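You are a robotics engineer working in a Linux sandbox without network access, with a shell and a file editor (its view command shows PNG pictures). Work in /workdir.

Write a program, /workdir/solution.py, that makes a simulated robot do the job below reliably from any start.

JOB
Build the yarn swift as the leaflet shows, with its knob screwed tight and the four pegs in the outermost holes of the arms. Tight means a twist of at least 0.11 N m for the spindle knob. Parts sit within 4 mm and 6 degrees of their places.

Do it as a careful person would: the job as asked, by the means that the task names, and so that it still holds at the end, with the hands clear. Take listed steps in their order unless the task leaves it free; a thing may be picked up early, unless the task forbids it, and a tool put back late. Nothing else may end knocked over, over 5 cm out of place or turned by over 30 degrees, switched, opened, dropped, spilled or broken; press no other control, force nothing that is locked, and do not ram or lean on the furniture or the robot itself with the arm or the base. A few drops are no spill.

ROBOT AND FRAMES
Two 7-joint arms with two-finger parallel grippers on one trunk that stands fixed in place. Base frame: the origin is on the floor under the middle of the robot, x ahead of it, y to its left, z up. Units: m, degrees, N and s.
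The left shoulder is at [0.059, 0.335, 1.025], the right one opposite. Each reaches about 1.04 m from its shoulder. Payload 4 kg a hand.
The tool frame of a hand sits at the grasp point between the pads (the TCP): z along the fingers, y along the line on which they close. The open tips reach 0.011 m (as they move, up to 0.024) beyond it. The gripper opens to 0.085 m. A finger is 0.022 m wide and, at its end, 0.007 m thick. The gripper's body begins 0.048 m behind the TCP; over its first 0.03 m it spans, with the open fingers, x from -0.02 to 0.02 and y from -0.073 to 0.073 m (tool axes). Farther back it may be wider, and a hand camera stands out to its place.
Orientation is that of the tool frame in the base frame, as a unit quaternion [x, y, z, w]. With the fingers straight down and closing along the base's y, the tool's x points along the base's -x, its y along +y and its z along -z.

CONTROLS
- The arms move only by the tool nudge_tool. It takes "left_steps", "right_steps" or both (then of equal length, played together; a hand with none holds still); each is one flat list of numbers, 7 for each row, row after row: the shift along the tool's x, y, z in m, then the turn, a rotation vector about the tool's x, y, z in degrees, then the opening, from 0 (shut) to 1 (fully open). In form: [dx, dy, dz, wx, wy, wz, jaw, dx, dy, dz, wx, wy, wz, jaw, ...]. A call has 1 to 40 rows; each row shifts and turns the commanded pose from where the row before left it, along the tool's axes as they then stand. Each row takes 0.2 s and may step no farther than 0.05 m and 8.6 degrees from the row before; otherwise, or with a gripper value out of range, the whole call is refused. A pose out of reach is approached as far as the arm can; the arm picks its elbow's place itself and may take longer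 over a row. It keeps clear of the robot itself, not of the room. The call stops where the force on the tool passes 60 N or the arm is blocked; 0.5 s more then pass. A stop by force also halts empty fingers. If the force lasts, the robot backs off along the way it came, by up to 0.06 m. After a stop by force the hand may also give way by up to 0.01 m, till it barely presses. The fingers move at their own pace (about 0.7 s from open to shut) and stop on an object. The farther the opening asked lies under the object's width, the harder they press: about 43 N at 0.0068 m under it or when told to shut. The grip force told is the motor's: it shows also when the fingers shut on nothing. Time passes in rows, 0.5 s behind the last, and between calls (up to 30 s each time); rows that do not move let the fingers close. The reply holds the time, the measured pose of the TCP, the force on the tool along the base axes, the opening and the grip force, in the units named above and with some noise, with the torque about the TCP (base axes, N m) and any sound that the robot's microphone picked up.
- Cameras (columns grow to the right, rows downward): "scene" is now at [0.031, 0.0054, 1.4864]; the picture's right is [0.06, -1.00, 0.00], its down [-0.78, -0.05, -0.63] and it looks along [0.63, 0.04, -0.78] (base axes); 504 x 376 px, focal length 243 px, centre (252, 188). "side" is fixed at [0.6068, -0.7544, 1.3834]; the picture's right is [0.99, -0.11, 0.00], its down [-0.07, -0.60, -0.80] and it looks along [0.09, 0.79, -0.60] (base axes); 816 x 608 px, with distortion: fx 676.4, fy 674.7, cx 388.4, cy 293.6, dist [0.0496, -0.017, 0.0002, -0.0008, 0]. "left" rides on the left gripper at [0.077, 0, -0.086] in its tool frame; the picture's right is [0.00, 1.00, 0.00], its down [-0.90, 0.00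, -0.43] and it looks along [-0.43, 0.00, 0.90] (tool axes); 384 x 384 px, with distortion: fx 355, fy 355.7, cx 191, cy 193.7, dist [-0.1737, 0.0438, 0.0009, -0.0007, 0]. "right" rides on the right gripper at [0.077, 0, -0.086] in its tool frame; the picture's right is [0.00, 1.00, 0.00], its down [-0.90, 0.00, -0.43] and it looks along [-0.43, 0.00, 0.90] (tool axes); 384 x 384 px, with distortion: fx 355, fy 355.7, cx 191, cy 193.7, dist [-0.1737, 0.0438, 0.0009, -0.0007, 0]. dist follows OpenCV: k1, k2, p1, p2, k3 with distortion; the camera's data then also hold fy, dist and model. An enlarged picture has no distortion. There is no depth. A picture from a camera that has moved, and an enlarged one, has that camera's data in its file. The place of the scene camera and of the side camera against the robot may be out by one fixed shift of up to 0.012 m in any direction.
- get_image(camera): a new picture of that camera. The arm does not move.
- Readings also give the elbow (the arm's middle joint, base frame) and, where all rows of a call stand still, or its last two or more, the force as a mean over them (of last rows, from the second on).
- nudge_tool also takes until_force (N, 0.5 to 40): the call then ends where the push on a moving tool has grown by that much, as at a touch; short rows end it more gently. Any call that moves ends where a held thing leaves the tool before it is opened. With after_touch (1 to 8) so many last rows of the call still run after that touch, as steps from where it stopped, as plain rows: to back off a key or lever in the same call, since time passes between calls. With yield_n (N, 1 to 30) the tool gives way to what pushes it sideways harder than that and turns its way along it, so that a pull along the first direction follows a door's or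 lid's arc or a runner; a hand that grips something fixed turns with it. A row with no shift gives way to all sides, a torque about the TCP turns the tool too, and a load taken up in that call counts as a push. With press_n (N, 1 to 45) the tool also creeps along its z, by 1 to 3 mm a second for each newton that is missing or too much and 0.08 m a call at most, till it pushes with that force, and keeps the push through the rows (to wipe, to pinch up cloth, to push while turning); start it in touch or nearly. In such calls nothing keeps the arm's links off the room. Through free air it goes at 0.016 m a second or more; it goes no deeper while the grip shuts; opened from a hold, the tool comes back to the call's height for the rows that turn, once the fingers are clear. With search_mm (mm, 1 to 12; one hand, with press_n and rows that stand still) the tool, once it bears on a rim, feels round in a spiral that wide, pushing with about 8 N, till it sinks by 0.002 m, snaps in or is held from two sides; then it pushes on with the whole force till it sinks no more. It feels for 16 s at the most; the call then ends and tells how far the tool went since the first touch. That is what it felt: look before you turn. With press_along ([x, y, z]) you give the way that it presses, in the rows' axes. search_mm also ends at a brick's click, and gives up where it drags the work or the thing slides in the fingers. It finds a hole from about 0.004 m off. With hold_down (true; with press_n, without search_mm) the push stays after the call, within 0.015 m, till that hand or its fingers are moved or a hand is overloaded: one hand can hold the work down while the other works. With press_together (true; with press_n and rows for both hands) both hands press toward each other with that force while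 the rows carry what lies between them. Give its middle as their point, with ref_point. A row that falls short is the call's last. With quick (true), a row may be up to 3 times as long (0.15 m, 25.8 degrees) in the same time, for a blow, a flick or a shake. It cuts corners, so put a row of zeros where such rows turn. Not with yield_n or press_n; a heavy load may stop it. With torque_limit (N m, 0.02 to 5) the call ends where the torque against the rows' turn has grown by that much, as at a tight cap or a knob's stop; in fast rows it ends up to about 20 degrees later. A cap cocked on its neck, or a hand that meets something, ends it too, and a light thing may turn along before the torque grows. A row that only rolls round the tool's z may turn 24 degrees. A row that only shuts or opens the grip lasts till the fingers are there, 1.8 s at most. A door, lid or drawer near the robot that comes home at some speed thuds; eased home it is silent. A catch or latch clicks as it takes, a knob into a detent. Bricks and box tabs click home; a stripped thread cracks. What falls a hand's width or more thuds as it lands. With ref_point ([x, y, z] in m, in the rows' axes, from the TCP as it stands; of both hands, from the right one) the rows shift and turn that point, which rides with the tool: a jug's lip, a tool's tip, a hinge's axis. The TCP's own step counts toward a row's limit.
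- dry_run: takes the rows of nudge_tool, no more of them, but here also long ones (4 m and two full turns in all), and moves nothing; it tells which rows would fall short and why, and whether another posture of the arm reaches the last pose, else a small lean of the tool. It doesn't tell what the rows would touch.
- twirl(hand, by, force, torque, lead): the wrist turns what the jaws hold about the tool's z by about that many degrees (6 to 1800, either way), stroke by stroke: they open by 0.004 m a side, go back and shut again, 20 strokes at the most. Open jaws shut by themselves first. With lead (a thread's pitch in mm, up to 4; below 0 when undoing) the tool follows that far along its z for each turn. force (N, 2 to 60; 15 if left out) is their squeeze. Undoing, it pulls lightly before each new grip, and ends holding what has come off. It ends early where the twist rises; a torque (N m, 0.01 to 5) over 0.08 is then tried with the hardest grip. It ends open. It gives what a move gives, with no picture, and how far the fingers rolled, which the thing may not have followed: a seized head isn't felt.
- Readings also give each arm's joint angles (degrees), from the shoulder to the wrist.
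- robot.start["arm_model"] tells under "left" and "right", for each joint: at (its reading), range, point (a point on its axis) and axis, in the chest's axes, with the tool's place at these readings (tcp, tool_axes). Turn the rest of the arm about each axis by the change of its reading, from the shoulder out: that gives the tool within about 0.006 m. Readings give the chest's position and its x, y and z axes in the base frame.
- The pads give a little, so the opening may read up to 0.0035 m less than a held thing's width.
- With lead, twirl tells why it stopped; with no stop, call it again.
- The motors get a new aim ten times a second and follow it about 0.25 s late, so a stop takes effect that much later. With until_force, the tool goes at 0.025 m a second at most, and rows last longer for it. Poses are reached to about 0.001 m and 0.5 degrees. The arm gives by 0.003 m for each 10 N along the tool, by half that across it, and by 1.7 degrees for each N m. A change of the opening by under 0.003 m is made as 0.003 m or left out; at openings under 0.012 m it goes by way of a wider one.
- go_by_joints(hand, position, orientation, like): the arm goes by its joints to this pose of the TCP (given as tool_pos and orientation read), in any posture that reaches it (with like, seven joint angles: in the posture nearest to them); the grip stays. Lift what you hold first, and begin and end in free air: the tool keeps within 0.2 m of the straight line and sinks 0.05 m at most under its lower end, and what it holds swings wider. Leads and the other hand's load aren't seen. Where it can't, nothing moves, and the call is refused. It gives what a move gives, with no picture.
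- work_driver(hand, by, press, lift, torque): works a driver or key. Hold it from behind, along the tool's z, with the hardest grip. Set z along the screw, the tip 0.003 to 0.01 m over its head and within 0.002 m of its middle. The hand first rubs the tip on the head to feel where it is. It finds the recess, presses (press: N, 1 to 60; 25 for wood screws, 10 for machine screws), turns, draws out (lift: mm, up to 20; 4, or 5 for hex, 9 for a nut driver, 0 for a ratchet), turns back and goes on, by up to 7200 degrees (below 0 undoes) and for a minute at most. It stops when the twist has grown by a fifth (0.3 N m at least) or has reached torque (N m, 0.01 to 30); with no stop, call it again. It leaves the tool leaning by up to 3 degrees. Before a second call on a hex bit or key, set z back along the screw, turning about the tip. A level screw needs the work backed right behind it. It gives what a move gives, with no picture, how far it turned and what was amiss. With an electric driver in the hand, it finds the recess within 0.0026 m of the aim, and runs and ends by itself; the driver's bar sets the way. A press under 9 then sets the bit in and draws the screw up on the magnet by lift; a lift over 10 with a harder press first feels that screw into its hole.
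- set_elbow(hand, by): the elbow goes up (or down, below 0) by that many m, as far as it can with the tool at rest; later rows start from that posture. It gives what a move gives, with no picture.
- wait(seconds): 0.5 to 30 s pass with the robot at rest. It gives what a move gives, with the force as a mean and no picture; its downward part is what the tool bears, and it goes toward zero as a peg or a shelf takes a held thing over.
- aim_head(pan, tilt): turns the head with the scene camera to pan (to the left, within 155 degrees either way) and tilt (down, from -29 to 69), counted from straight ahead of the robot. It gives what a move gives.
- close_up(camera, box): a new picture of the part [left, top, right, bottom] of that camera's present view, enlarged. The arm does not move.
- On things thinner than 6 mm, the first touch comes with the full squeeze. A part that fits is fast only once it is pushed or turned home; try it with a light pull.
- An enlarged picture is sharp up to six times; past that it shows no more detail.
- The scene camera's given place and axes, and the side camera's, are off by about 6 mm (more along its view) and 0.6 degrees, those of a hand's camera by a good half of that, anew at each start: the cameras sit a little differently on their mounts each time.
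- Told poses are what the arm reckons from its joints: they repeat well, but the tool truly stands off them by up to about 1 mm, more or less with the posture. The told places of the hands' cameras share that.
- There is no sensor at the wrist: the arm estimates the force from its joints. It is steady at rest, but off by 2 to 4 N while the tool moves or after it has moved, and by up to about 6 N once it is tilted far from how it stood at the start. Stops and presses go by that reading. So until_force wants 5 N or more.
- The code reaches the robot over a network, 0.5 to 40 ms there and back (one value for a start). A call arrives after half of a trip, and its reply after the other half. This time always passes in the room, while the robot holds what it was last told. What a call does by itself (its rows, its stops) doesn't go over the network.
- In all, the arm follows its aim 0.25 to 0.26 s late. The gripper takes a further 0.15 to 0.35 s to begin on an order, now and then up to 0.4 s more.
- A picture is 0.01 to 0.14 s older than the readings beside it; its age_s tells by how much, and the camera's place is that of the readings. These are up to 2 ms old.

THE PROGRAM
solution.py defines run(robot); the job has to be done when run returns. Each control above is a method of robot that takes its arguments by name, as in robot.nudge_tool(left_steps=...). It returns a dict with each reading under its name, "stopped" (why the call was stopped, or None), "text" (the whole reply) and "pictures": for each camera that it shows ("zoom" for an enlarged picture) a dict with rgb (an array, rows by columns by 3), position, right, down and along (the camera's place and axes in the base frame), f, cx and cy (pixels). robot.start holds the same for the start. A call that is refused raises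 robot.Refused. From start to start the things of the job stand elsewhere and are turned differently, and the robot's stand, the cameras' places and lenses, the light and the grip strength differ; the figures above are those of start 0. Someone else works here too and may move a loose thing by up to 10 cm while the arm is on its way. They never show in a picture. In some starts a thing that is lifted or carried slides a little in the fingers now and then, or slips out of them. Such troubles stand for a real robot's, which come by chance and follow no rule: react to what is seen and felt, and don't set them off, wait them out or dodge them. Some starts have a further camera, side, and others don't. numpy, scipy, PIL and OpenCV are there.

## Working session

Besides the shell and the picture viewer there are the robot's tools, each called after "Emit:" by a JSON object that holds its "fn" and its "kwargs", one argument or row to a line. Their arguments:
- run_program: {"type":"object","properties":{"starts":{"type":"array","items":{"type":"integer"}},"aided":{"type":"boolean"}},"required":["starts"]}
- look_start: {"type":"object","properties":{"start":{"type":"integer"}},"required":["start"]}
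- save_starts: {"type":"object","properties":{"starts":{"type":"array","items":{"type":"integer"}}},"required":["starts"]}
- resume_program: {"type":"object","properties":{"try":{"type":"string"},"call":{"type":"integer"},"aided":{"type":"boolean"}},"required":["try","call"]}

Start 0 reads:
clock: 0.0
left_tool_pos: [0.4985, 0.218, 1.0348]
left_orientation: [-0.001, 1.0, 0.0, 0.0]
left_force: [0.0, 0.0, 0.0]
left_moment: [0.0, 0.0, 0.0]
left_opening: 0.0853
left_grip_force: 0.1
left_joint angles: [-14.9, 26.9, -45.9, 82.1, 19.3, 79.1, 148.3]
left_elbow: [0.238, 0.3849, 1.402]
right_tool_pos: [0.4546, -0.298, 1.0767]
right_orientation: [0.0, 1.0, 0.0, 0.001]
right_force: [0.0, 0.0, 0.0]
right_moment: [0.0, 0.0, 0.0]
right_opening: 0.0853
right_grip_force: 0.0
right_joint angles: [-45.0, 32.5, -83.5, 86.0, 32.3, 89.9, 142.5]
right_elbow: [0.208, -0.4938, 1.3829]
chest position: [0.0, 0.0001, 1.0247]
chest axes: [[1.0, 0.0, 0.0], [0.0, 1.0, 0.0], [0.0, 0.0, 1.0]]
head pan, tilt: [3.6, 51.2]
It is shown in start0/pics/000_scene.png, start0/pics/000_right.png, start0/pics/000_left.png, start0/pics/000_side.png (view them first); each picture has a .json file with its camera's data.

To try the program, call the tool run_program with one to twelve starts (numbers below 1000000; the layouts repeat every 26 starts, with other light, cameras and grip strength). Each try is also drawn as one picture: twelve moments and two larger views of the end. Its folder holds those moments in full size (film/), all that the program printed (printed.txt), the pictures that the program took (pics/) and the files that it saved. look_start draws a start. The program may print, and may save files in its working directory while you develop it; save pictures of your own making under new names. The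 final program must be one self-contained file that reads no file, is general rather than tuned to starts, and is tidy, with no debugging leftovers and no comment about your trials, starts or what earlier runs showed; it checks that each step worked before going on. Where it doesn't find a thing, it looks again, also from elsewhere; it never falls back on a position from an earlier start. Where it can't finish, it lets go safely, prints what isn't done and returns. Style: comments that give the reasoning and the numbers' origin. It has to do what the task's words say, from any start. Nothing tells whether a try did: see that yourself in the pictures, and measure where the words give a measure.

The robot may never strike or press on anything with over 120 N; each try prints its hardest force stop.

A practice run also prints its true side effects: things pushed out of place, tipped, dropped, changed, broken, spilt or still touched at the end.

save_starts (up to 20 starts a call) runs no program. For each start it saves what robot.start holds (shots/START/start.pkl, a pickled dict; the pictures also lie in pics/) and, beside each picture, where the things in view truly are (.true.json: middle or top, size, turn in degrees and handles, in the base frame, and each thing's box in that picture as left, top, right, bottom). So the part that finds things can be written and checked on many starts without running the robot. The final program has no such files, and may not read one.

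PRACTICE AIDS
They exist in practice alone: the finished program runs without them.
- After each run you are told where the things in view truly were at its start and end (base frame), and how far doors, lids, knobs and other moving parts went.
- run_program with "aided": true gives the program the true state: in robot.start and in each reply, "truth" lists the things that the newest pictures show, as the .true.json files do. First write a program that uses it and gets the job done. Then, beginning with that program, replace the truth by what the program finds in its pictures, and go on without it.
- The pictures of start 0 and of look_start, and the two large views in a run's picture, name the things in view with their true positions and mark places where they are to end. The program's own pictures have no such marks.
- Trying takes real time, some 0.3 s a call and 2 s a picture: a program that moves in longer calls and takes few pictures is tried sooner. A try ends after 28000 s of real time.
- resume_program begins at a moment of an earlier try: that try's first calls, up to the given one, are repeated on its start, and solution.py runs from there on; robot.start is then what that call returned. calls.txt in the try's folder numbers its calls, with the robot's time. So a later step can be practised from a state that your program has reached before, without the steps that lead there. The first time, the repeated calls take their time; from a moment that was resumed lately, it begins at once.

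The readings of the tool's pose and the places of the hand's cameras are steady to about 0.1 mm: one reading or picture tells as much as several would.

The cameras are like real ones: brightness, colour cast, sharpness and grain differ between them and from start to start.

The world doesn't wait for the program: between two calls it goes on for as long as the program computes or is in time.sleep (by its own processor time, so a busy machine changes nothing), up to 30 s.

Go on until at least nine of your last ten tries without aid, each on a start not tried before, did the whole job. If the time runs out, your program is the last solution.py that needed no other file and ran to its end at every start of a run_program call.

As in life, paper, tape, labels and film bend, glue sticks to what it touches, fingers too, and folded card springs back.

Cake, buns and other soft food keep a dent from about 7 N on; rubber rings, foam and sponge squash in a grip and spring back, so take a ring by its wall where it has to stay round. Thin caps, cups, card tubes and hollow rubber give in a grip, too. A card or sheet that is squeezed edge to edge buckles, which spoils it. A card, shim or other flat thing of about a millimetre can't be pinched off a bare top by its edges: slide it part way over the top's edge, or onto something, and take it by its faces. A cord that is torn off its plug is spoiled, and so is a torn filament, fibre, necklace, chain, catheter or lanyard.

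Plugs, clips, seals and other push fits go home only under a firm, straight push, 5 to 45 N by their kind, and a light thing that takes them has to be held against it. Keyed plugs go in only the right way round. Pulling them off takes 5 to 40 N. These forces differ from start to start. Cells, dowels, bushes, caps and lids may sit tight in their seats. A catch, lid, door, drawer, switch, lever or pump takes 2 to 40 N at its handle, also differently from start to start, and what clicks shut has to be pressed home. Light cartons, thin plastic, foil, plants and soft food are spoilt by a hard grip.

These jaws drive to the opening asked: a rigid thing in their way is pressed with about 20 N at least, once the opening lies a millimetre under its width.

```bash
cd /workdir; ls -laR . | head -50; nproc; free -g; python3 -c "import cv2, numpy, scipy; print(cv2.__version__, numpy.__version__, scipy.__version__)"
```

```text
.:
total 16
drwxr-xr-x  4 agent agent 4096 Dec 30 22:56 .
drwxr-xr-x 22 root  root  4096 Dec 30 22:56 ..
drwxr-xr-x  2 agent agent 4096 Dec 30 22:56 pics
drwxr-xr-x  3 agent agent 4096 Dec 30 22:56 start0

./pics:
total 8
drwxr-xr-x 2 agent agent 4096 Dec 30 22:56 .
drwxr-xr-x 4 agent agent 4096 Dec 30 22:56 ..

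./start0:
total 12
drwxr-xr-x 3 agent agent 4096 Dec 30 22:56 .
drwxr-xr-x 4 agent agent 4096 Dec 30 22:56 ..
drwxr-xr-x 2 agent agent 4096 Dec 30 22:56 pics

./start0/pics:
total 1388
drwxr-xr-x 2 agent agent   4096 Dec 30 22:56 .
drwxr-xr-x 3 agent agent   4096 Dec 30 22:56 ..
-rw-r--r-- 1 agent agent    271 Jan  1  1970 000_left.json
-rw-r--r-- 1 agent agent 215114 Jan  1  1970 000_left.png
-rw-r--r-- 1 agent agent    275 Jan  1  1970 000_right.json
-rw-r--r-- 1 agent agent 201818 Jan  1  1970 000_right.png
-rw-r--r-- 1 agent agent    196 Jan  1  1970 000_scene.json
-rw-r--r-- 1 agent agent 305543 Jan  1  1970 000_scene.png
-rw-r--r-- 1 agent agent    273 Jan  1  1970 000_side.json
-rw-r--r-- 1 agent agent 666557 Jan  1  1970 000_side.png
2
               total        used        free      shared  buff/cache   available
Mem:               3           0           3           0           0           3
Swap:              0           0           0
4.12.0 2.3.5 1.16.1
```

View /workdir/start0/pics/000_scene.png

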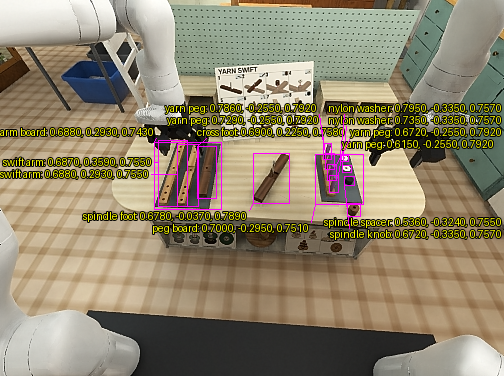

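View /workdir/start0/pics/000_side.png

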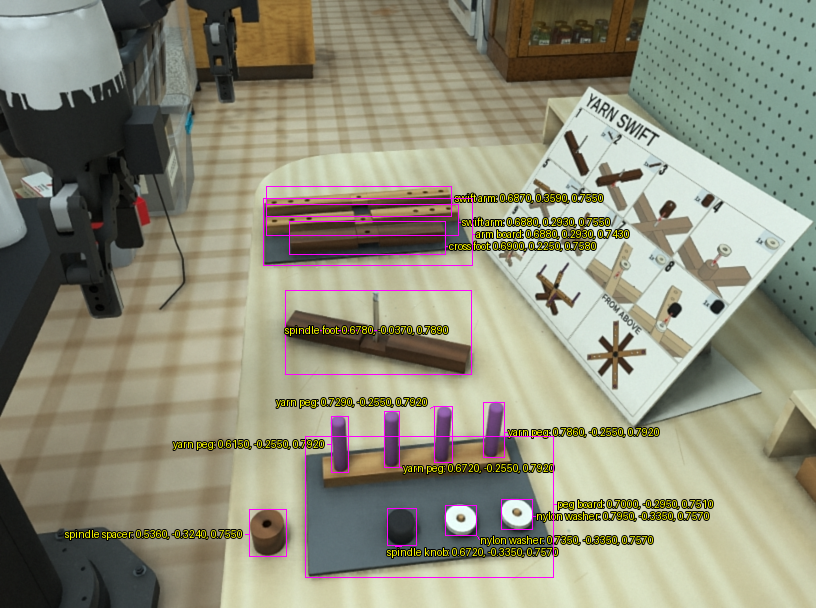

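View /workdir/start0/pics/000_left.png

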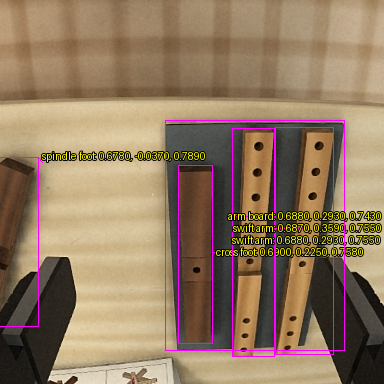

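View /workdir/start0/pics/000_right.png

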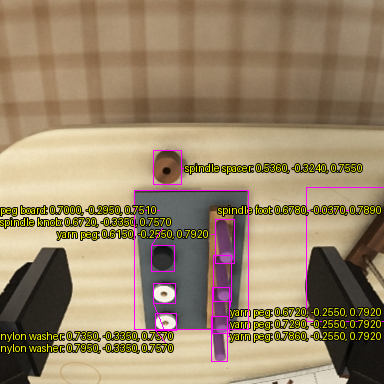

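Emit:
{"fn": "save_starts", "kwargs": {
  "starts": [0,1,2,3,4,5,6,7,8,9,10,11,12]
}}

```text
shots/0: start.pkl, pics/000_scene.true.json, pics/000_right.true.json, pics/000_left.true.json, pics/000_side.true.json
shots/1: start.pkl, pics/000_scene.true.json, pics/000_right.true.json, pics/000_left.true.json, pics/000_side.true.json
shots/2: start.pkl, pics/000_scene.true.json, pics/000_right.true.json, pics/000_left.true.json, pics/000_side.true.json
shots/3: start.pkl, pics/000_scene.true.json, pics/000_right.true.json, pics/000_left.true.json, pics/000_side.true.json
shots/4: start.pkl, pics/000_scene.true.json, pics/000_right.true.json, pics/000_left.true.json, pics/000_side.true.json
shots/5: start.pkl, pics/000_scene.true.json, pics/000_right.true.json, pics/000_left.true.json, pics/000_side.true.json
shots/6: start.pkl, pics/000_scene.true.json, pics/000_right.true.json, pics/000_left.true.json, pics/000_side.true.json
shots/7: start.pkl, pics/000_scene.true.json, pics/000_right.true.json, pics/000_left.true.json, pics/000_side.true.json
shots/8: start.pkl, pics/000_scene.true.json, pics/000_right.true.json, pics/000_left.true.json, pics/000_side.true.json
shots/9: start.pkl, pics/000_scene.true.json, pics/000_right.true.json, pics/000_left.true.json, pics/000_side.true.json
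shots/10: start.pkl, pics/000_scene.true.json, pics/000_right.true.json, pics/000_left.true.json, pics/000_side.true.json
shots/11: start.pkl, pics/000_scene.true.json, pics/000_right.true.json, pics/000_left.true.json, pics/000_side.true.json
shots/12: start.pkl, pics/000_scene.true.json, pics/000_right.true.json, pics/000_left.true.json, pics/000_side.true.json
```

```bash
cd /workdir; for f in start0/pics/*.json; do echo $f; cat $f; echo; done; ls -R shots | head -40
```

```text
start0/pics/000_left.json
{"position": [0.4208, 0.2162, 1.1205], "right": [-0.0026, 1.0, -0.0002], "down": [0.9028, 0.0024, 0.43], "along": [0.43, 0.0009, -0.9028], "f": 355.0, "cx": 191.0, "cy": 193.7, "fy": 355.7, "dist": [-0.1737, 0.0438, 0.0009, -0.0007, 0], "model": "radial", "age_s": 0.045}
start0/pics/000_right.json
{"position": [0.3786, -0.2966, 1.163], "right": [0.0002, 1.0, -0.0007], "down": [0.9022, 0.0001, 0.4313], "along": [0.4313, -0.0007, -0.9022], "f": 355.0, "cx": 191.0, "cy": 193.7, "fy": 355.7, "dist": [-0.1737, 0.0438, 0.0009, -0.0007, 0], "model": "radial", "age_s": 0.035}
start0/pics/000_scene.json
{"position": [0.031, 0.0054, 1.4864], "right": [0.0627, -0.998, 0.0], "down": [-0.7776, -0.0488, -0.6268], "along": [0.6256, 0.0393, -0.7792], "f": 243.2, "cx": 252.0, "cy": 188.0, "age_s": 0.016}
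start0/pics/000_side.json
{"position": [0.6068, -0.7544, 1.3834], "right": [0.9939, -0.11, 0.0], "down": [-0.0665, -0.6003, -0.797], "along": [0.0877, 0.7921, -0.604], "f": 676.4, "cx": 388.4, "cy": 293.6, "fy": 674.7, "dist": [0.0496, -0.017, 0.0002, -0.0008, 0], "model": "radial", "age_s": 0.107}
shots:
0
1
10
11
12
2
3
4
5
6
7
8
9

shots/0:
pics
start.pkl

shots/0/pics:
000_left.json
000_left.png
000_left.true.json
000_right.json
000_right.png
000_right.true.json
000_scene.json
000_scene.png
000_scene.true.json
000_side.json
000_side.png
000_side.true.json

shots/1:
pics
start.pkl

shots/1/pics:
000_left.json
000_left.png
```

```bash
cd /workdir; cat shots/0/pics/000_scene.true.json; echo; python3 -c "
import pickle
d=pickle.load(open('shots/0/start.pkl','rb'))
for k,v in d.items():
    if k=='pictures':
        for c,p in v.items(): print(c,{a:(b.shape if a=='rgb' else b) for a,b in p.items()})
    else: print(k,':',v)
"
```

```text
{"time_s": 0.0, "things": [{"name": "spindle foot", "centre": [0.678, -0.037, 0.789], "size": [0.26, 0.036, 0.098], "yaw": 156.0, "tilt": 0, "foot_top_z": [0.74, 0.838], "box": [253, 153, 289, 203]}, {"name": "cross foot", "centre": [0.69, 0.225, 0.758], "size": [0.26, 0.036, 0.024], "yaw": 1.0, "tilt": 0, "foot_top_z": [0.746, 0.77], "box": [197, 146, 216, 198]}, {"name": "spindle spacer", "centre": [0.536, -0.324, 0.755], "size": [0.034, 0.034, 0.03], "yaw": 141.0, "tilt": 0, "foot_top_z": [0.74, 0.77], "box": [347, 203, 360, 216]}, {"name": "nylon washer", "centre": [0.735, -0.335, 0.757], "size": [0.032, 0.032, 0.006], "yaw": -90.0, "tilt": 0, "foot_top_z": [0.754, 0.76], "box": [342, 165, 351, 172]}, {"name": "nylon washer", "centre": [0.795, -0.335, 0.757], "size": [0.032, 0.032, 0.006], "yaw": -90.0, "tilt": 0, "foot_top_z": [0.754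, 0.76], "box": [340, 155, 348, 161]}, {"name": "swift arm", "centre": [0.688, 0.293, 0.755], "size": [0.34, 0.03, 0.018], "yaw": 1.0, "tilt": 0, "foot_top_z": [0.746, 0.764], "box": [177, 144, 198, 206]}, {"name": "swift arm", "centre": [0.687, 0.359, 0.755], "size": [0.34, 0.03, 0.018], "yaw": 1.0, "tilt": 180, "foot_top_z": [0.746, 0.764], "box": [158, 140, 187, 206]}, {"name": "yarn peg", "centre": [0.615, -0.255, 0.792], "size": [0.016, 0.016, 0.09], "yaw": -90.0, "tilt": 0, "foot_top_z": [0.747, 0.837], "box": [329, 175, 338, 192]}, {"name": "yarn peg", "centre": [0.672, -0.255, 0.792], "size": [0.016, 0.016, 0.09], "yaw": -90.0, "tilt": 0, "foot_top_z": [0.747, 0.837], "box": [327, 164, 336, 180]}, {"name": "yarn peg", "centre": [0.729, -0.255, 0.792], "size": [0.016, 0.016, 0.09], "yaw": -90.0, "tilt": 0, "foot_top_z": [0.747, 0.837], "box": [325, 153, 334, 169]}, {"name": "yarn peg", "centre": [0.786, -0.255, 0.792], "size": [0.016, 0.016, 0.09], "yaw": -90.0, "tilt": 0, "foot_top_z": [0.747, 0.837], "box": [323, 143, 331, 159]}, {"name": "spindle knob", "centre": [0.672, -0.335, 0.757], "size": [0.03, 0.03, 0.022], "yaw": 0.0, "tilt": 0, "foot_top_z": [0.746, 0.768], "box": [344, 176, 354, 185]}, {"name": "arm board", "centre": [0.688, 0.293, 0.743], "size": [0.2, 0.35, 0.006], "yaw": -89.0, "tilt": 0, "foot_top_z": [0.74, 0.746], "box": [154, 142, 221, 209]}, {"name": "peg board", "centre": [0.7, -0.295, 0.751], "size": [0.15, 0.25, 0.023], "yaw": -90.0, "tilt": 0, "foot_top_z": [0.74, 0.763], "box": [315, 154, 363, 204]}]}
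stopped : None
text : clock: 0.0
left_tool_pos: [0.4985, 0.218, 1.0348]
left_orientation: [-0.001, 1.0, 0.0, 0.0]
left_force: [0.0, 0.0, 0.0]
left_moment: [0.0, 0.0, 0.0]
left_opening: 0.0853
left_grip_force: 0.1
left_joint angles: [-14.9, 26.9, -45.9, 82.1, 19.3, 79.1, 148.3]
left_elbow: [0.238, 0.3849, 1.402]
right_tool_pos: [0.4546, -0.298, 1.0767]
right_orientation: [0.0, 1.0, 0.0, 0.001]
right_force: [0.0, 0.0, 0.0]
right_moment: [0.0, 0.0, 0.0]
right_opening: 0.0853
right_grip_force: 0.0
right_joint angles: [-45.0, 32.5, -83.5, 86.0, 32.3, 89.9, 142.5]
right_elbow: [0.208, -0.4938, 1.3829]
chest position: [0.0, 0.0001, 1.0247]
chest axes: [[1.0, 0.0, 0.0], [0.0, 1.0, 0.0], [0.0, 0.0, 1.0]]
head pan, tilt: [3.6, 51.2]
clock : 0.0
left_tool_pos : [0.4985, 0.218, 1.0348]
left_orientation : [-0.001, 1.0, 0.0, 0.0]
left_force : [0.0, 0.0, 0.0]
left_moment : [0.0, 0.0, 0.0]
left_opening : 0.0853
left_grip_force : 0.1
left_joint angles : [-14.9, 26.9, -45.9, 82.1, 19.3, 79.1, 148.3]
left_elbow : [0.238, 0.3849, 1.402]
right_tool_pos : [0.4546, -0.298, 1.0767]
right_orientation : [0.0, 1.0, 0.0, 0.001]
right_force : [0.0, 0.0, 0.0]
right_moment : [0.0, 0.0, 0.0]
right_opening : 0.0853
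right_grip_force : 0.0
right_joint angles : [-45.0, 32.5, -83.5, 86.0, 32.3, 89.9, 142.5]
right_elbow : [0.208, -0.4938, 1.3829]
chest position : [0.0, 0.0001, 1.0247]
chest axes : [[1.0, 0.0, 0.0], [0.0, 1.0, 0.0], [0.0, 0.0, 1.0]]
head pan, tilt : [3.6, 51.2]
scene {'position': array([0.031 , 0.0054, 1.4864]), 'right': array([ 0.0627, -0.998 ,  0.    ]), 'down': array([-0.7776, -0.0488, -0.6268]), 'along': array([ 0.6256,  0.0393, -0.7792]), 'f': 243.2, 'cx': 252.0, 'cy': 188.0, 'age_s': 0.016, 'rgb': (376, 504, 3)}
right {'position': array([ 0.3786, -0.2966,  1.163 ]), 'right': array([ 2.e-04,  1.e+00, -7.e-04]), 'down': array([9.022e-01, 1.000e-04, 4.313e-01]), 'along': array([ 4.313e-01, -7.000e-04, -9.022e-01]), 'f': 355.0, 'cx': 191.0, 'cy': 193.7, 'fy': 355.7, 'dist': array([-0.1737,  0.0438,  0.0009, -0.0007,  0.    ]), 'model': 'radial', 'age_s': 0.035, 'rgb': (384, 384, 3)}
left {'position': array([0.4208, 0.2162, 1.1205]), 'right': array([-2.6e-03,  1.0e+00, -2.0e-04]), 'down': array([0.9028, 0.0024, 0.43  ]), 'along': array([ 4.300e-01,  9.000e-04, -9.028e-01]), 'f': 355.0, 'cx': 191.0, 'cy': 193.7, 'fy': 355.7, 'dist': array([-0.1737,  0.0438,  0.0009, -0.0007,  0.    ]), 'model': 'radial', 'age_s': 0.045, 'rgb': (384, 384, 3)}
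side {'position': array([ 0.6068, -0.7544,  1.3834]), 'right': array([ 0.9939, -0.11  ,  0.    ]), 'down': array([-0.0665, -0.6003, -0.797 ]), 'along': array([ 0.0877,  0.7921, -0.604 ]), 'f': 676.4, 'cx': 388.4, 'cy': 293.6, 'fy': 674.7, 'dist': array([ 0.0496, -0.017 ,  0.0002, -0.0008,  0.    ]), 'model': 'radial', 'age_s': 0.107, 'rgb': (608, 816, 3)}
arm_model : {'left': {'at': [-14.89, 26.93, -45.9, 82.14, 19.33, 79.06, 148.34], 'range': [[-175.0, 175.0], [-126.0, 126.0], [-175.0, 175.0], [2.0, 145.0], [-175.0, 175.0], [-117.0, 117.0], [-175.0, 175.0]], 'point': [[0.06, 0.33, -0.1284], [0.0586, 0.3352, 0.0], [0.1491, 0.3658, 0.1876], [0.2383, 0.385, 0.3772], [0.4099, 0.2726, 0.3396], [0.4985, 0.2181, 0.3195], [0.4983, 0.2179, 0.152]], 'axis': [[0.0, 0.0, -1.0], [-0.257, 0.9664, 0.0], [0.4376, 0.1164, 0.8916], [0.4398, 0.8371, -0.3252], [0.8367, -0.5135, -0.1903], [0.523, 0.8523, -0.0002], [-0.0005, 0.0001, -1.0]], 'slides': [False, False, False, False, False, False, False], 'tcp': [0.4982, 0.218, 0.01], 'tool_axes': [[-1.0, -0.0022, 0.0005], [-0.0022, 1.0, 0.0001], [-0.0005, 0.0001, -1.0]]}, 'right': {'at': [-44.96, 32.47, -83.53, 85.99, 32.29, 89.9, 142.55], 'range': [[-175.0, 175.0], [-126.0, 126.0], [-175.0, 175.0], [2.0, 145.0], [-175.0, 175.0], [-117.0, 117.0], [-175.0, 175.0]], 'point': [[0.06, -0.33, -0.1284], [0.0562, -0.3338, 0.0], [0.1316, -0.4181, 0.1775], [0.2082, -0.4936, 0.3584], [0.3705, -0.3627, 0.3615], [0.4545, -0.2981, 0.3614], [0.4545, -0.2981, 0.1939]], 'axis': [[0.0, 0.0, 1.0], [0.7066, 0.7076, 0.0], [-0.3798, 0.3793, -0.8437], [-0.5136, 0.6721, 0.5334], [-0.7941, -0.6078, 0.0014], [-0.6078, 0.7941, -0.0009], [-0.0009, 0.0005, 1.0]], 'slides': [False, False, False, False, False, False, False], 'tcp': [0.4547, -0.2981, 0.0519], 'tool_axes': [[-1.0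, 0.0004, -0.0009], [0.0004, 1.0, -0.0005], [0.0009, -0.0005, -1.0]]}}
```

```bash
cd /workdir; python3 -c "
import cv2,numpy as np
ims=[cv2.imread(f'shots/{i}/pics/000_scene.png') for i in range(12)]
print([i.shape for i in ims])
ims=[cv2.resize(i,(504,376)) for i in ims]
cv2.imwrite('pics/m.png',np.vstack([np.hstack(ims[r*3:r*3+3]) for r in range(4)]))
"
```

```text
[(376, 504, 3), (376, 504, 3), (376, 504, 3), (376, 504, 3), (376, 504, 3), (376, 504, 3), (376, 504, 3), (376, 504, 3), (376, 504, 3), (376, 504, 3), (376, 504, 3), (376, 504, 3)]
```

View /workdir/pics/m.png

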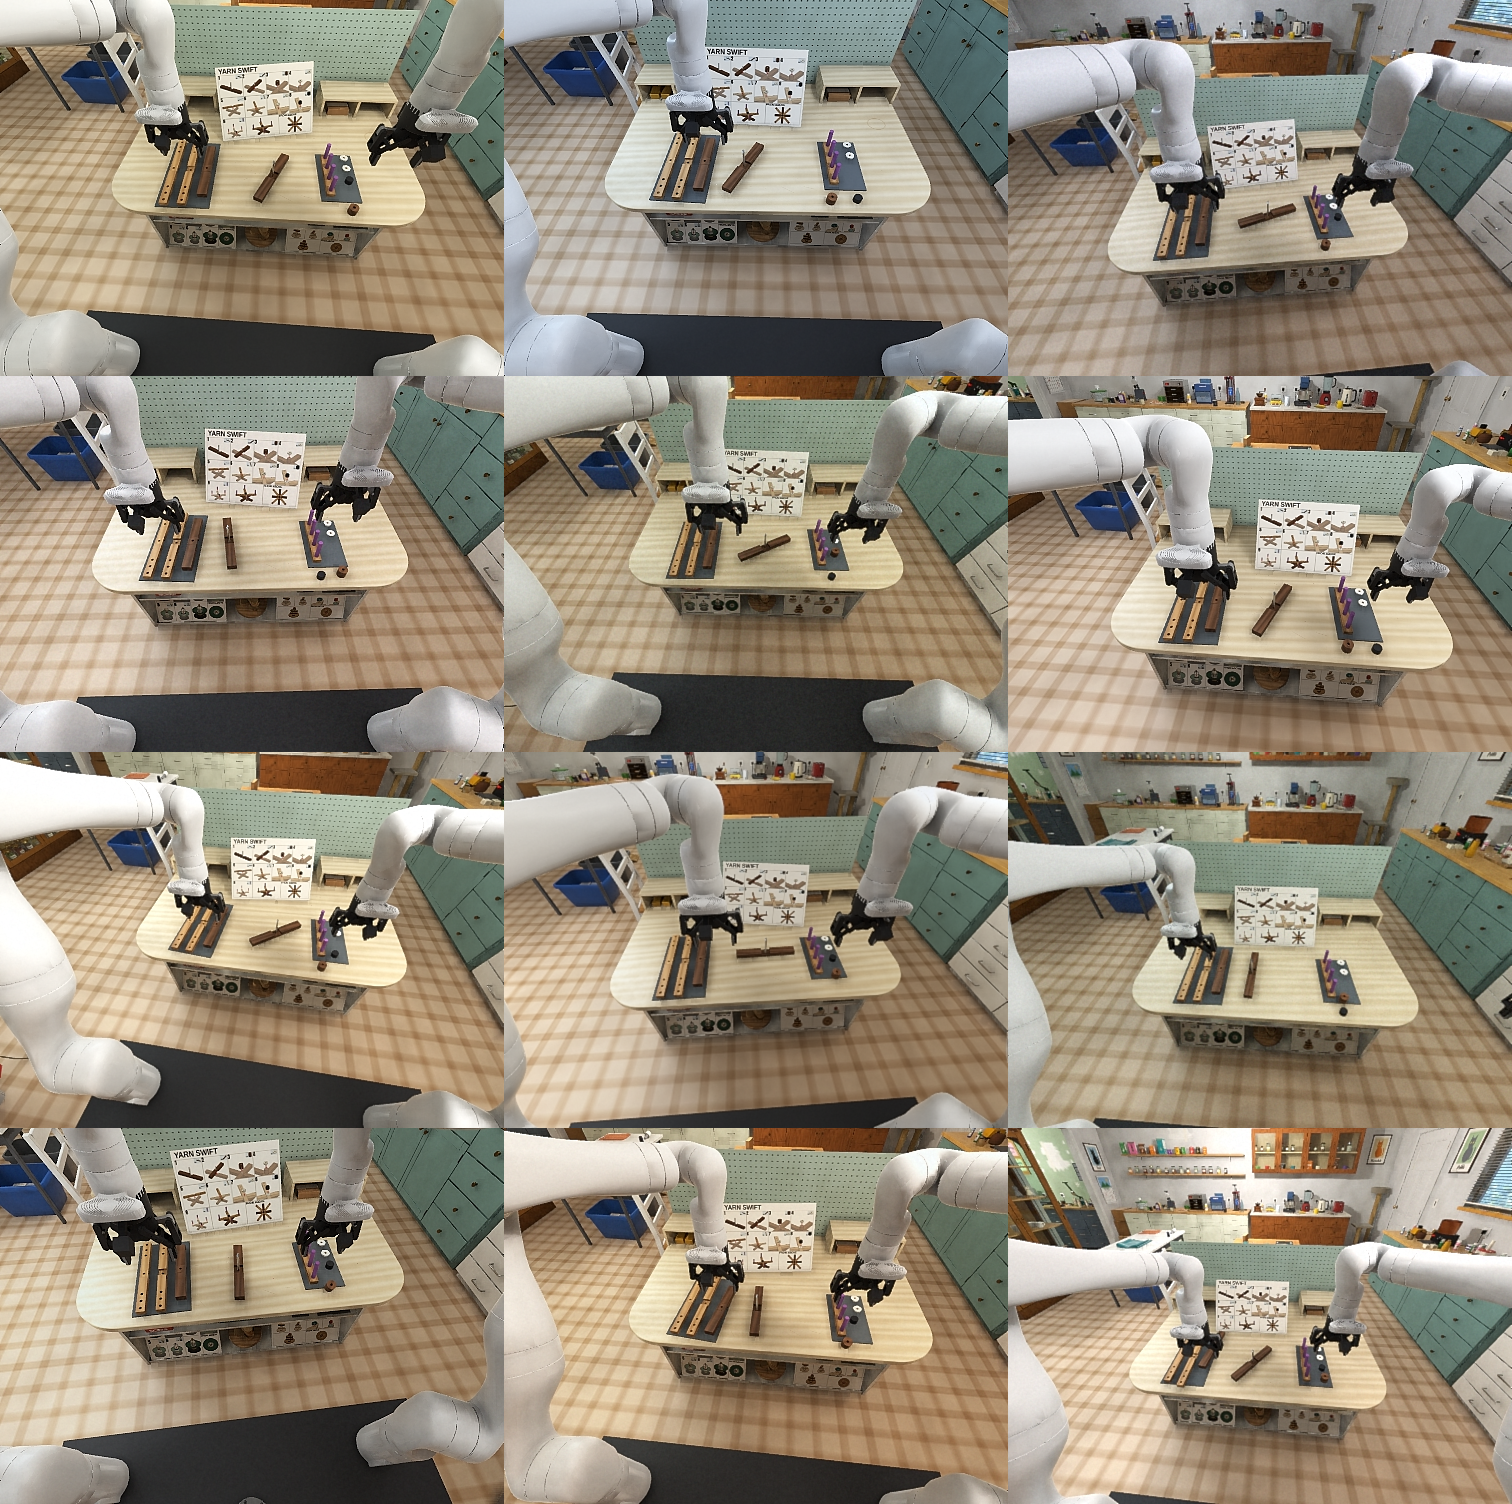

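Emit:
{"fn": "save_starts", "kwargs": {
  "starts": [13,14,15,16,17,18,19,20,21,22,23,24,25]
}}

```text
shots/13: start.pkl, pics/000_scene.true.json, pics/000_right.true.json, pics/000_left.true.json, pics/000_side.true.json
shots/14: start.pkl, pics/000_scene.true.json, pics/000_right.true.json, pics/000_left.true.json, pics/000_side.true.json
shots/15: start.pkl, pics/000_scene.true.json, pics/000_right.true.json, pics/000_left.true.json, pics/000_side.true.json
shots/16: start.pkl, pics/000_scene.true.json, pics/000_right.true.json, pics/000_left.true.json, pics/000_side.true.json
shots/17: start.pkl, pics/000_scene.true.json, pics/000_right.true.json, pics/000_left.true.json, pics/000_side.true.json
shots/18: start.pkl, pics/000_scene.true.json, pics/000_right.true.json, pics/000_left.true.json, pics/000_side.true.json
shots/19: start.pkl, pics/000_scene.true.json, pics/000_right.true.json, pics/000_left.true.json, pics/000_side.true.json
shots/20: start.pkl, pics/000_scene.true.json, pics/000_right.true.json, pics/000_left.true.json, pics/000_side.true.json
shots/21: start.pkl, pics/000_scene.true.json, pics/000_right.true.json, pics/000_left.true.json, pics/000_side.true.json
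shots/22: start.pkl, pics/000_scene.true.json, pics/000_right.true.json, pics/000_left.true.json, pics/000_side.true.json
shots/23: start.pkl, pics/000_scene.true.json, pics/000_right.true.json, pics/000_left.true.json, pics/000_side.true.json
shots/24: start.pkl, pics/000_scene.true.json, pics/000_right.true.json, pics/000_left.true.json, pics/000_side.true.json
shots/25: start.pkl, pics/000_scene.true.json, pics/000_right.true.json, pics/000_left.true.json, pics/000_side.true.json
```

```bash
cd /workdir; cat > tab.py <<'E'
import json,glob,pickle
for s in range(26):
    th={}
    for f in glob.glob(f'shots/{s}/pics/*.true.json'):
        for t in json.load(open(f))['things']:
            th[(t['name'],tuple(t['centre']))]=t
    d=pickle.load(open(f'shots/{s}/start.pkl','rb'))
    print(s,list(d['pictures']),d['left_tool_pos'],d['right_tool_pos'],d['head pan, tilt'],d['pictures']['scene']['f'],d['pictures']['scene']['position'],d['chest position'])
    out=[]
    for k in sorted(th):
        t=th[k]
        if t['name'] in('yarn peg',): continue
        out.append(f"{t['name'].split()[-1][:5] if 'foot' not in t['name'] and 'board' not in t['name'] else t['name'][:5]}({t['centre'][0]:.3f},{t['centre'][1]:.3f},{t['foot_top_z'][0]:.3f};{t['yaw']:.0f},{t['tilt']})")
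    print('   ',' '.join(out))
E
python3 tab.py
cat > solution.py <<'E'
import cv2
def run(robot):
    r=robot.close_up(camera="scene",box=[210,55,320,145])
    print(r['text'])
    r=robot.close_up(camera="side",box=[470,80,816,430])
    r=robot.close_up(camera="side",box=[270,270,490,390])
    r=robot.close_up(camera="side",box=[250,170,480,280])
    r=robot.close_up(camera="side",box=[240,390,560,590])
    print(r['text'])
    print({k:(v if k!='rgb' else v.shape) for k,v in r['pictures']['zoom'].items()})
E
```

```text
0 ['scene', 'right', 'left', 'side'] [0.4985, 0.218, 1.0348] [0.4546, -0.298, 1.0767] [3.6, 51.2] 243.2 [0.031  0.0054 1.4864] [0.0, 0.0001, 1.0247]
    arm b(0.688,0.293,0.740;-89,0) cross(0.690,0.225,0.746;1,0) washe(0.735,-0.335,0.754;-90,0) washe(0.795,-0.335,0.754;-90,0) peg b(0.700,-0.295,0.740;-90,0) spind(0.678,-0.037,0.740;156,0) knob(0.672,-0.335,0.746;0,0) space(0.536,-0.324,0.740;141,0) arm(0.687,0.359,0.746;1,180) arm(0.688,0.293,0.746;1,0)
1 ['scene', 'right', 'left', 'side'] [0.5217, 0.1529, 1.031] [0.3059, -0.5772, 1.085] [1.9, 52.7] 254.8 [0.0291 0.0029 1.4841] [-0.0, 0.0001, 1.0247]
    arm b(0.695,0.291,0.740;-93,0) cross(0.692,0.223,0.746;-3,0) washe(0.742,-0.338,0.754;-91,0) washe(0.802,-0.339,0.754;-91,0) spind(0.683,0.073,0.740;-27,0) knob(0.541,-0.328,0.740;-79,0) space(0.535,-0.236,0.740;-93,0) arm(0.695,0.291,0.746;-3,0) arm(0.699,0.357,0.746;-3,180)
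2 ['scene', 'right', 'left', 'side'] [0.4432, 0.1204, 1.0895] [0.4564, -0.2945, 1.0611] [-4.6, 40.6] 230.3 [ 0.0418 -0.008   1.5035] [-0.0001, 0.0, 1.0249]
    cross(0.705,0.182,0.746;0,0) washe(0.735,-0.385,0.754;-90,0) washe(0.795,-0.385,0.754;-90,0) peg b(0.700,-0.345,0.740;-90,0) spind(0.707,-0.089,0.740;108,0) knob(0.672,-0.385,0.746;0,0) space(0.538,-0.291,0.740;-19,0) arm(0.705,0.250,0.746;0,0) arm(0.705,0.316,0.746;0,180)
3 ['scene', 'right', 'left', 'side'] [0.493, 0.2287, 1.0316] [0.4954, -0.2236, 1.0618] [-1.1, 52.5] 247.1 [ 0.0295 -0.0017  1.4844] [0.0002, 0.0001, 1.025]
    arm b(0.701,0.285,0.740;-93,0) cross(0.697,0.218,0.746;-3,0) washe(0.735,-0.335,0.754;-90,0) washe(0.795,-0.335,0.754;-90,0) peg b(0.700,-0.295,0.740;-90,0) spind(0.704,0.076,0.740;-174,0) knob(0.534,-0.259,0.740;159,0) space(0.544,-0.336,0.740;-43,0) arm(0.701,0.285,0.746;-3,0) arm(0.705,0.351,0.746;-3,180)
4 ['scene', 'right', 'left', 'side'] [0.4446, 0.1171, 1.0877] [0.482, -0.2509, 1.0253] [1.9, 52.7] 213.6 [0.0292 0.0028 1.4841] [0.0001, 0.0001, 1.0248]
    cross(0.695,0.236,0.746;1,0) washe(0.735,-0.335,0.754;-90,0) washe(0.795,-0.335,0.754;-90,0) peg b(0.700,-0.295,0.740;-90,0) spind(0.691,-0.011,0.740;120,0) knob(0.539,-0.286,0.740;77,0) space(0.660,-0.320,0.746;98,0) arm(0.692,0.370,0.746;1,180) arm(0.694,0.304,0.746;1,0)
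5 ['scene', 'right', 'left', 'side'] [0.4315, 0.1592, 1.0776] [0.5457, -0.3096, 0.9881] [3.9, 39.6] 257.6 [0.0428 0.0067 1.5053] [-0.0001, 0.0001, 1.0247]
    arm b(0.693,0.286,0.740;-88,0) cross(0.695,0.218,0.746;2,0) washe(0.735,-0.335,0.754;-90,0) washe(0.795,-0.335,0.754;-90,0) peg b(0.700,-0.295,0.740;-90,0) spind(0.687,0.002,0.740;155,0) knob(0.543,-0.338,0.740;-88,0) space(0.542,-0.243,0.740;178,0) arm(0.691,0.352,0.746;2,180) arm(0.693,0.286,0.746;2,0)
6 ['scene', 'right', 'left', 'side'] [0.4905, 0.2337, 1.018] [0.495, -0.2234, 1.0031] [7.6, 49.9] 213.4 [0.0318 0.0118 1.4883] [-0.0001, 0.0001, 1.0249]
    arm b(0.703,0.343,0.740;-95,0) cross(0.698,0.275,0.746;-5,0) washe(0.735,-0.285,0.754;-90,0) washe(0.795,-0.285,0.754;-90,0) peg b(0.700,-0.245,0.740;-90,0) spind(0.697,-0.005,0.740;125,0) knob(0.611,-0.262,0.746;-15,0) space(0.541,-0.204,0.740;-95,0) arm(0.703,0.343,0.746;-5,0) arm(0.708,0.409,0.746;-5,180)
7 ['scene', 'right', 'left', 'side'] [0.455, 0.0678, 1.0916] [0.452, -0.3015, 1.0718] [-3.6, 43.8] 226.0 [ 0.039  -0.0059  1.4982] [0.0, -0.0001, 1.0247]
    cross(0.692,0.185,0.746;1,0) washe(0.735,-0.385,0.754;-90,0) washe(0.795,-0.385,0.754;-90,0) peg b(0.700,-0.345,0.740;-90,0) spind(0.729,-0.096,0.740;-88,0) knob(0.672,-0.385,0.746;0,0) space(0.583,-0.370,0.746;-23,0) arm(0.690,0.319,0.746;1,180) arm(0.691,0.253,0.746;1,0)
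8 ['scene', 'right', 'left', 'side'] [0.5384, 0.2475, 1.0035] [0.3964, -0.662, 0.9899] [3.9, 39.6] 218.5 [0.0428 0.0067 1.5053] [0.0002, 0.0001, 1.0246]
    arm b(0.708,0.290,0.740;-89,0) cross(0.709,0.222,0.746;1,0) washe(0.735,-0.335,0.754;-90,0) washe(0.795,-0.335,0.754;-90,0) spind(0.704,0.082,0.740;177,0) knob(0.532,-0.288,0.740;30,0) space(0.587,-0.299,0.746;-101,0) arm(0.707,0.356,0.746;1,180) arm(0.708,0.290,0.746;1,0)
9 ['scene', 'right', 'left', 'side'] [0.4327, 0.1555, 1.0916] [0.4867, -0.2433, 1.018] [-6.9, 57.5] 255.5 [ 0.0224 -0.0094  1.4772] [0.0001, 0.0001, 1.0246]
    cross(0.706,0.176,0.746;2,0) washe(0.735,-0.385,0.754;-90,0) washe(0.795,-0.385,0.754;-90,0) peg b(0.700,-0.345,0.740;-90,0) spind(0.687,-0.038,0.740;176,0) knob(0.672,-0.385,0.746;0,0) space(0.568,-0.356,0.738;148,18) arm(0.702,0.310,0.746;2,180) arm(0.704,0.244,0.746;2,0)
10 ['scene', 'right', 'left', 'side'] [0.5191, 0.1617, 1.0148] [0.4995, -0.2158, 1.018] [5.8, 49.9] 237.1 [0.0321 0.009  1.4884] [0.0001, 0.0002, 1.0247]
    arm b(0.692,0.286,0.740;-96,0) cross(0.664,0.211,0.746;-12,0) washe(0.715,-0.343,0.754;-90,0) washe(0.775,-0.343,0.754;-90,0) peg b(0.680,-0.303,0.740;-90,0) spind(0.679,0.067,0.740;0,0) knob(0.656,-0.321,0.746;-87,0) space(0.540,-0.274,0.740;-89,12) arm(0.692,0.286,0.746;-6,0) arm(0.699,0.352,0.746;-6,180)
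11 ['scene', 'right', 'left', 'side'] [0.4855, 0.244, 1.0031] [0.5115, -0.1842, 1.0329] [5.0, 36.1] 196.6 [0.0455 0.0089 1.5115] [-0.0, 0.0001, 1.0249]
    arm b(0.705,0.400,0.740;-90,0) cross(0.751,0.317,0.746;172,0) washe(0.735,-0.235,0.754;-90,0) washe(0.795,-0.235,0.754;-90,0) peg b(0.700,-0.195,0.740;-90,0) spind(0.680,0.098,0.740;-37,0) knob(0.672,-0.235,0.746;0,0) space(0.610,-0.235,0.746;-90,0) arm(0.686,0.398,0.746;0,0) arm(0.705,0.466,0.746;0,180)
12 ['scene', 'right', 'left', 'side'] [0.4559, 0.0562, 1.0225] [0.335, -0.713, 1.0153] [0.3, 49.2] 199.0 [3.3400e-02 5.0000e-04 1.4895e+00] [0.0, -0.0001, 1.0248]
    arm b(0.704,0.250,0.740;-88,0) cross(0.706,0.182,0.746;2,0) washe(0.735,-0.385,0.754;-90,0) washe(0.795,-0.385,0.754;-90,0) spind(0.705,-0.149,0.740;-137,0) knob(0.535,-0.323,0.740;-56,0) space(0.610,-0.385,0.746;-90,0) arm(0.701,0.315,0.746;2,180) arm(0.704,0.250,0.746;2,0)
13 ['scene', 'right', 'left', 'side'] [0.5369, 0.0839, 1.0154] [0.5088, -0.3663, 1.0045] [-3.4, 49.2] 256.8 [ 0.0332 -0.0053  1.4894] [-0.0, 0.0, 1.0249]
    arm b(0.686,0.250,0.740;-90,0) cross(0.713,0.178,0.746;172,0) washe(0.735,-0.385,0.754;-90,0) washe(0.795,-0.385,0.754;-90,0) peg b(0.700,-0.345,0.740;-90,0) spind(0.698,-0.164,0.740;172,0) knob(0.667,-0.346,0.746;-92,0) space(0.536,-0.341,0.740;61,0) arm(0.686,0.250,0.746;0,0) arm(0.687,0.316,0.746;0,180)
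14 ['scene', 'right', 'left', 'side'] [0.4958, 0.2231, 1.0276] [0.4323, -0.1574, 1.076] [7.5, 48.6] 230.6 [0.0333 0.0118 1.4904] [-0.0, 0.0001, 1.0248]
    arm b(0.700,0.396,0.740;-90,0) cross(0.700,0.328,0.746;0,0) washe(0.735,-0.235,0.754;-90,0) washe(0.795,-0.235,0.754;-90,0) peg b(0.700,-0.195,0.740;-90,0) spind(0.726,0.078,0.740;-160,0) knob(0.544,-0.162,0.740;-113,0) space(0.549,-0.235,0.740;-74,0) arm(0.700,0.396,0.746;0,0) arm(0.700,0.462,0.746;0,180)
15 ['scene', 'right', 'left', 'side'] [0.431, 0.16, 1.0877] [0.2914, -0.587, 1.0877] [4.9, 49.4] 218.2 [0.0329 0.0077 1.4892] [0.0001, -0.0002, 1.0249]
    cross(0.687,0.229,0.746;-3,0) washe(0.735,-0.335,0.754;-90,0) washe(0.795,-0.335,0.754;-90,0) spind(0.712,-0.017,0.740;84,0) knob(0.583,-0.327,0.746;95,0) space(0.535,-0.253,0.740;-82,0) arm(0.694,0.363,0.746;-3,180) arm(0.748,0.301,0.746;176,0)
16 ['scene', 'right', 'left', 'side'] [0.4423, 0.1267, 1.0802] [0.5216, -0.3484, 1.0042] [2.4, 48.3] 229.4 [0.0343 0.0038 1.4909] [-0.0001, 0.0, 1.0248]
    cross(0.698,0.229,0.746;0,0) washe(0.735,-0.335,0.754;-90,0) washe(0.795,-0.335,0.754;-90,0) peg b(0.700,-0.295,0.740;-90,0) spind(0.686,-0.066,0.740;-117,0) knob(0.544,-0.331,0.740;8,0) space(0.539,-0.265,0.740;80,0) arm(0.697,0.363,0.746;0,180) arm(0.698,0.297,0.746;0,0)
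17 ['scene', 'right', 'left', 'side'] [0.447, 0.1076, 1.0636] [0.4275, -0.3365, 1.0751] [3.2, 48.2] 194.5 [0.0343 0.005  1.491 ] [0.0001, -0.0001, 1.0248]
    arm b(0.698,0.252,0.740;-94,0) cross(0.693,0.184,0.746;-4,0) washe(0.735,-0.385,0.754;-90,0) washe(0.795,-0.385,0.754;-90,0) peg b(0.700,-0.345,0.740;-90,0) spind(0.689,-0.127,0.740;50,0) knob(0.672,-0.385,0.746;0,0) space(0.563,-0.305,0.739;29,13) arm(0.698,0.252,0.746;-4,0) arm(0.703,0.317,0.746;-4,180)
18 ['scene', 'right', 'left', 'side'] [0.5194, 0.2568, 1.0294] [0.3067, -0.5761, 1.0839] [6.5, 48.7] 238.7 [0.0334 0.0102 1.4902] [-0.0, 0.0, 1.0247]
    arm b(0.705,0.300,0.740;-90,0) cross(0.713,0.227,0.746;-178,0) washe(0.735,-0.335,0.754;-90,0) washe(0.795,-0.335,0.754;-90,0) spind(0.712,0.071,0.740;-179,0) knob(0.684,-0.343,0.746;73,0) space(0.566,-0.342,0.739;-78,16) arm(0.705,0.300,0.746;0,0) arm(0.705,0.366,0.746;0,180)
19 ['scene', 'right', 'left', 'side'] [0.4912, 0.2326, 1.0152] [0.3117, -0.5707, 1.0521] [5.4, 52.4] 205.5 [0.0292 0.0081 1.4845] [-0.0, 0.0001, 1.0246]
    arm b(0.690,0.348,0.740;-88,0) cross(0.693,0.280,0.746;2,0) washe(0.735,-0.285,0.754;-90,0) washe(0.795,-0.285,0.754;-90,0) spind(0.680,0.033,0.740;-44,0) knob(0.672,-0.285,0.746;0,0) space(0.535,-0.216,0.740;161,0) arm(0.660,0.344,0.746;5,0) arm(0.688,0.414,0.746;2,180)
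20 ['scene', 'right', 'left', 'side'] [0.5141, 0.1761, 1.0328] [0.3655, -0.6905, 0.9892] [-3.4, 58.2] 243.1 [ 0.022  -0.0047  1.4763] [0.0002, -0.0001, 1.0248]
    arm b(0.705,0.250,0.740;-90,0) cross(0.705,0.182,0.746;0,0) washe(0.735,-0.385,0.754;-90,0) washe(0.795,-0.385,0.754;-90,0) spind(0.706,-0.007,0.740;98,0) knob(0.552,-0.285,0.740;10,0) space(0.609,-0.356,0.746;-107,0) arm(0.705,0.250,0.746;0,0) arm(0.705,0.316,0.746;0,180)
21 ['scene', 'right', 'left', 'side'] [0.5428, 0.2883, 0.9878] [0.5122, -0.1824, 1.0361] [9.7, 37.5] 189.3 [0.0433 0.017  1.5089] [0.0, 0.0001, 1.0248]
    arm b(0.703,0.346,0.740;-92,0) cross(0.701,0.278,0.746;-2,0) washe(0.735,-0.285,0.754;-90,0) washe(0.795,-0.285,0.754;-90,0) peg b(0.700,-0.245,0.740;-90,0) spind(0.730,0.071,0.740;130,0) knob(0.678,-0.265,0.746;114,0) space(0.562,-0.220,0.739;71,13) arm(0.705,0.412,0.746;-2,180) arm(0.754,0.339,0.746;-177,0)
22 ['scene', 'right', 'left', 'side'] [0.5165, 0.1692, 1.0359] [0.3708, -0.6853, 1.0087] [6.0, 52.6] 196.2 [0.0288 0.0089 1.4842] [-0.0001, 0.0001, 1.0247]
    arm b(0.701,0.301,0.740;-89,0) cross(0.702,0.233,0.746;1,0) washe(0.735,-0.335,0.754;-90,0) washe(0.795,-0.335,0.754;-90,0) spind(0.683,-0.050,0.740;-93,0) knob(0.533,-0.266,0.740;88,0) space(0.610,-0.335,0.746;-90,0) arm(0.700,0.367,0.746;1,180) arm(0.701,0.301,0.746;1,0)
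23 ['scene', 'right', 'left', 'side'] [0.5042, 0.2, 1.0047] [0.3034, -0.5754, 1.0876] [-0.2, 44.9] 237.7 [ 3.8100e-02 -4.0000e-04  1.4965e+00] [-0.0, -0.0, 1.0249]
    arm b(0.705,0.297,0.740;-86,0) cross(0.673,0.211,0.746;-5,0) washe(0.735,-0.335,0.754;-90,0) washe(0.795,-0.335,0.754;-90,0) spind(0.708,0.074,0.740;20,0) knob(0.686,-0.314,0.746;59,0) space(0.543,-0.309,0.740;-6,0) arm(0.701,0.363,0.746;4,180) arm(0.705,0.297,0.746;4,0)
24 ['scene', 'right', 'left', 'side'] [0.5009, 0.2107, 1.0065] [0.5042, -0.2045, 0.9928] [10.4, 49.1] 225.1 [0.0319 0.0162 1.4895] [-0.0002, 0.0001, 1.0247]
    arm b(0.692,0.350,0.740;-84,0) cross(0.699,0.283,0.746;6,0) washe(0.735,-0.285,0.754;-90,0) washe(0.795,-0.285,0.754;-90,0) peg b(0.700,-0.245,0.740;-90,0) spind(0.689,0.062,0.740;65,0) knob(0.530,-0.194,0.740;99,0) space(0.610,-0.249,0.746;111,0) arm(0.685,0.416,0.746;6,180) arm(0.691,0.342,0.746;-178,0)
25 ['scene', 'right', 'left', 'side'] [0.5192, 0.1607, 1.0058] [0.4729, -0.2688, 1.0824] [-1.0, 48.3] 258.0 [ 0.0344 -0.0016  1.4909] [-0.0001, 0.0001, 1.025]
    arm b(0.688,0.236,0.740;-90,0) cross(0.688,0.168,0.746;0,0) washe(0.735,-0.385,0.754;-90,0) washe(0.795,-0.385,0.754;-90,0) peg b(0.700,-0.345,0.740;-90,0) spind(0.714,-0.137,0.740;-10,0) knob(0.607,-0.353,0.746;177,0) space(0.532,-0.380,0.740;-173,0) arm(0.688,0.236,0.746;0,0) arm(0.689,0.302,0.746;0,180)
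```

Emit:
{"fn": "run_program", "kwargs": {
  "starts": [0]
}}

```text
start 0: the program ran to its end; ended at 0 s after 5 calls; force stops 0; side effects: none; picture: runs/003_start0/film.png
truly, at the start (base frame, m): spindle foot middle [0.678, -0.037, 0.789], turned 156.0 degrees; cross foot middle [0.69, 0.225, 0.758], turned 1.0 degrees; spindle spacer middle [0.536, -0.324, 0.755], turned 141.0 degrees; nylon washer middle [0.735, -0.335, 0.757], turned -90.0 degrees; nylon washer middle [0.795, -0.335, 0.757], turned -90.0 degrees; swift arm middle [0.688, 0.293, 0.755], turned 1.0 degrees; swift arm middle [0.687, 0.359, 0.755], turned 1.0 degrees; yarn peg middle [0.615, -0.255, 0.792], turned -90.0 degrees; yarn peg middle [0.672, -0.255, 0.792], turned -90.0 degrees; yarn peg middle [0.729, -0.255, 0.792], turned -90.0 degrees; yarn peg middle [0.786, -0.255, 0.792], turned -90.0 degrees; spindle knob middle [0.672, -0.335, 0.757], turned 0.0 degrees; arm board middle [0.688, 0.293, 0.743], turned -89.0 degrees; peg board middle [0.7, -0.295, 0.751], turned -90.0 degrees
truly, at the end (base frame, m): spindle foot middle [0.678, -0.037, 0.789], turned 156.0 degrees; cross foot middle [0.69, 0.225, 0.758], turned 1.0 degrees; spindle spacer middle [0.536, -0.324, 0.755], turned 141.0 degrees; nylon washer middle [0.735, -0.335, 0.757], turned -90.0 degrees; nylon washer middle [0.795, -0.335, 0.757], turned -90.0 degrees; swift arm middle [0.688, 0.293, 0.755], turned 1.0 degrees; swift arm middle [0.687, 0.359, 0.755], turned 1.0 degrees; yarn peg middle [0.615, -0.255, 0.792], turned -90.0 degrees; yarn peg middle [0.672, -0.255, 0.792], turned -90.0 degrees; yarn peg middle [0.729, -0.255, 0.792], turned -90.0 degrees; yarn peg middle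 [0.786, -0.255, 0.792], turned -90.0 degrees; spindle knob middle [0.672, -0.335, 0.757], turned 0.0 degrees; arm board middle [0.688, 0.293, 0.743], turned -89.0 degrees; peg board middle [0.7, -0.295, 0.751], turned -90.0 degrees
4.18 times; it has an f, cx and cy of its own
2.56 times; it has an f, cx and cy of its own
{'position': array([ 0.6068, -0.7544,  1.3834]), 'right': array([ 0.9939, -0.11  ,  0.    ]), 'down': array([-0.0665, -0.6003, -0.797 ]), 'along': array([ 0.0877,  0.7921, -0.604 ]), 'f': 1731.1, 'cx': 378.3, 'cy': -197.3, 'age_s': 0.068, 'rgb': (606, 816, 3)}
```

```bash
cd /workdir; ls -R runs/003_start0 | head -40; cat runs/003_start0/calls.txt
```

```text
runs/003_start0:
calls.txt
film
film.png
pics
printed.txt
solution.py

runs/003_start0/film:
00_0s.png
01_0s.png
02_0s.png
03_0s.png
04_0s.png
05_0s.png
06_0s.png
07_0s.png
08_0s.png
09_0s.png
10_0s.png
11_0s.png

runs/003_start0/pics:
000_left.json
000_left.png
000_right.json
000_right.png
000_scene.json
000_scene.png
000_side.json
000_side.png
001_zoom.json
001_zoom.png
002_zoom.json
002_zoom.png
003_zoom.json
003_zoom.png
004_zoom.json
004_zoom.png
005_zoom.json
1 0.0 s close_up
2 0.1 s close_up
3 0.1 s close_up
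4 0.1 s close_up
5 0.2 s close_up
```

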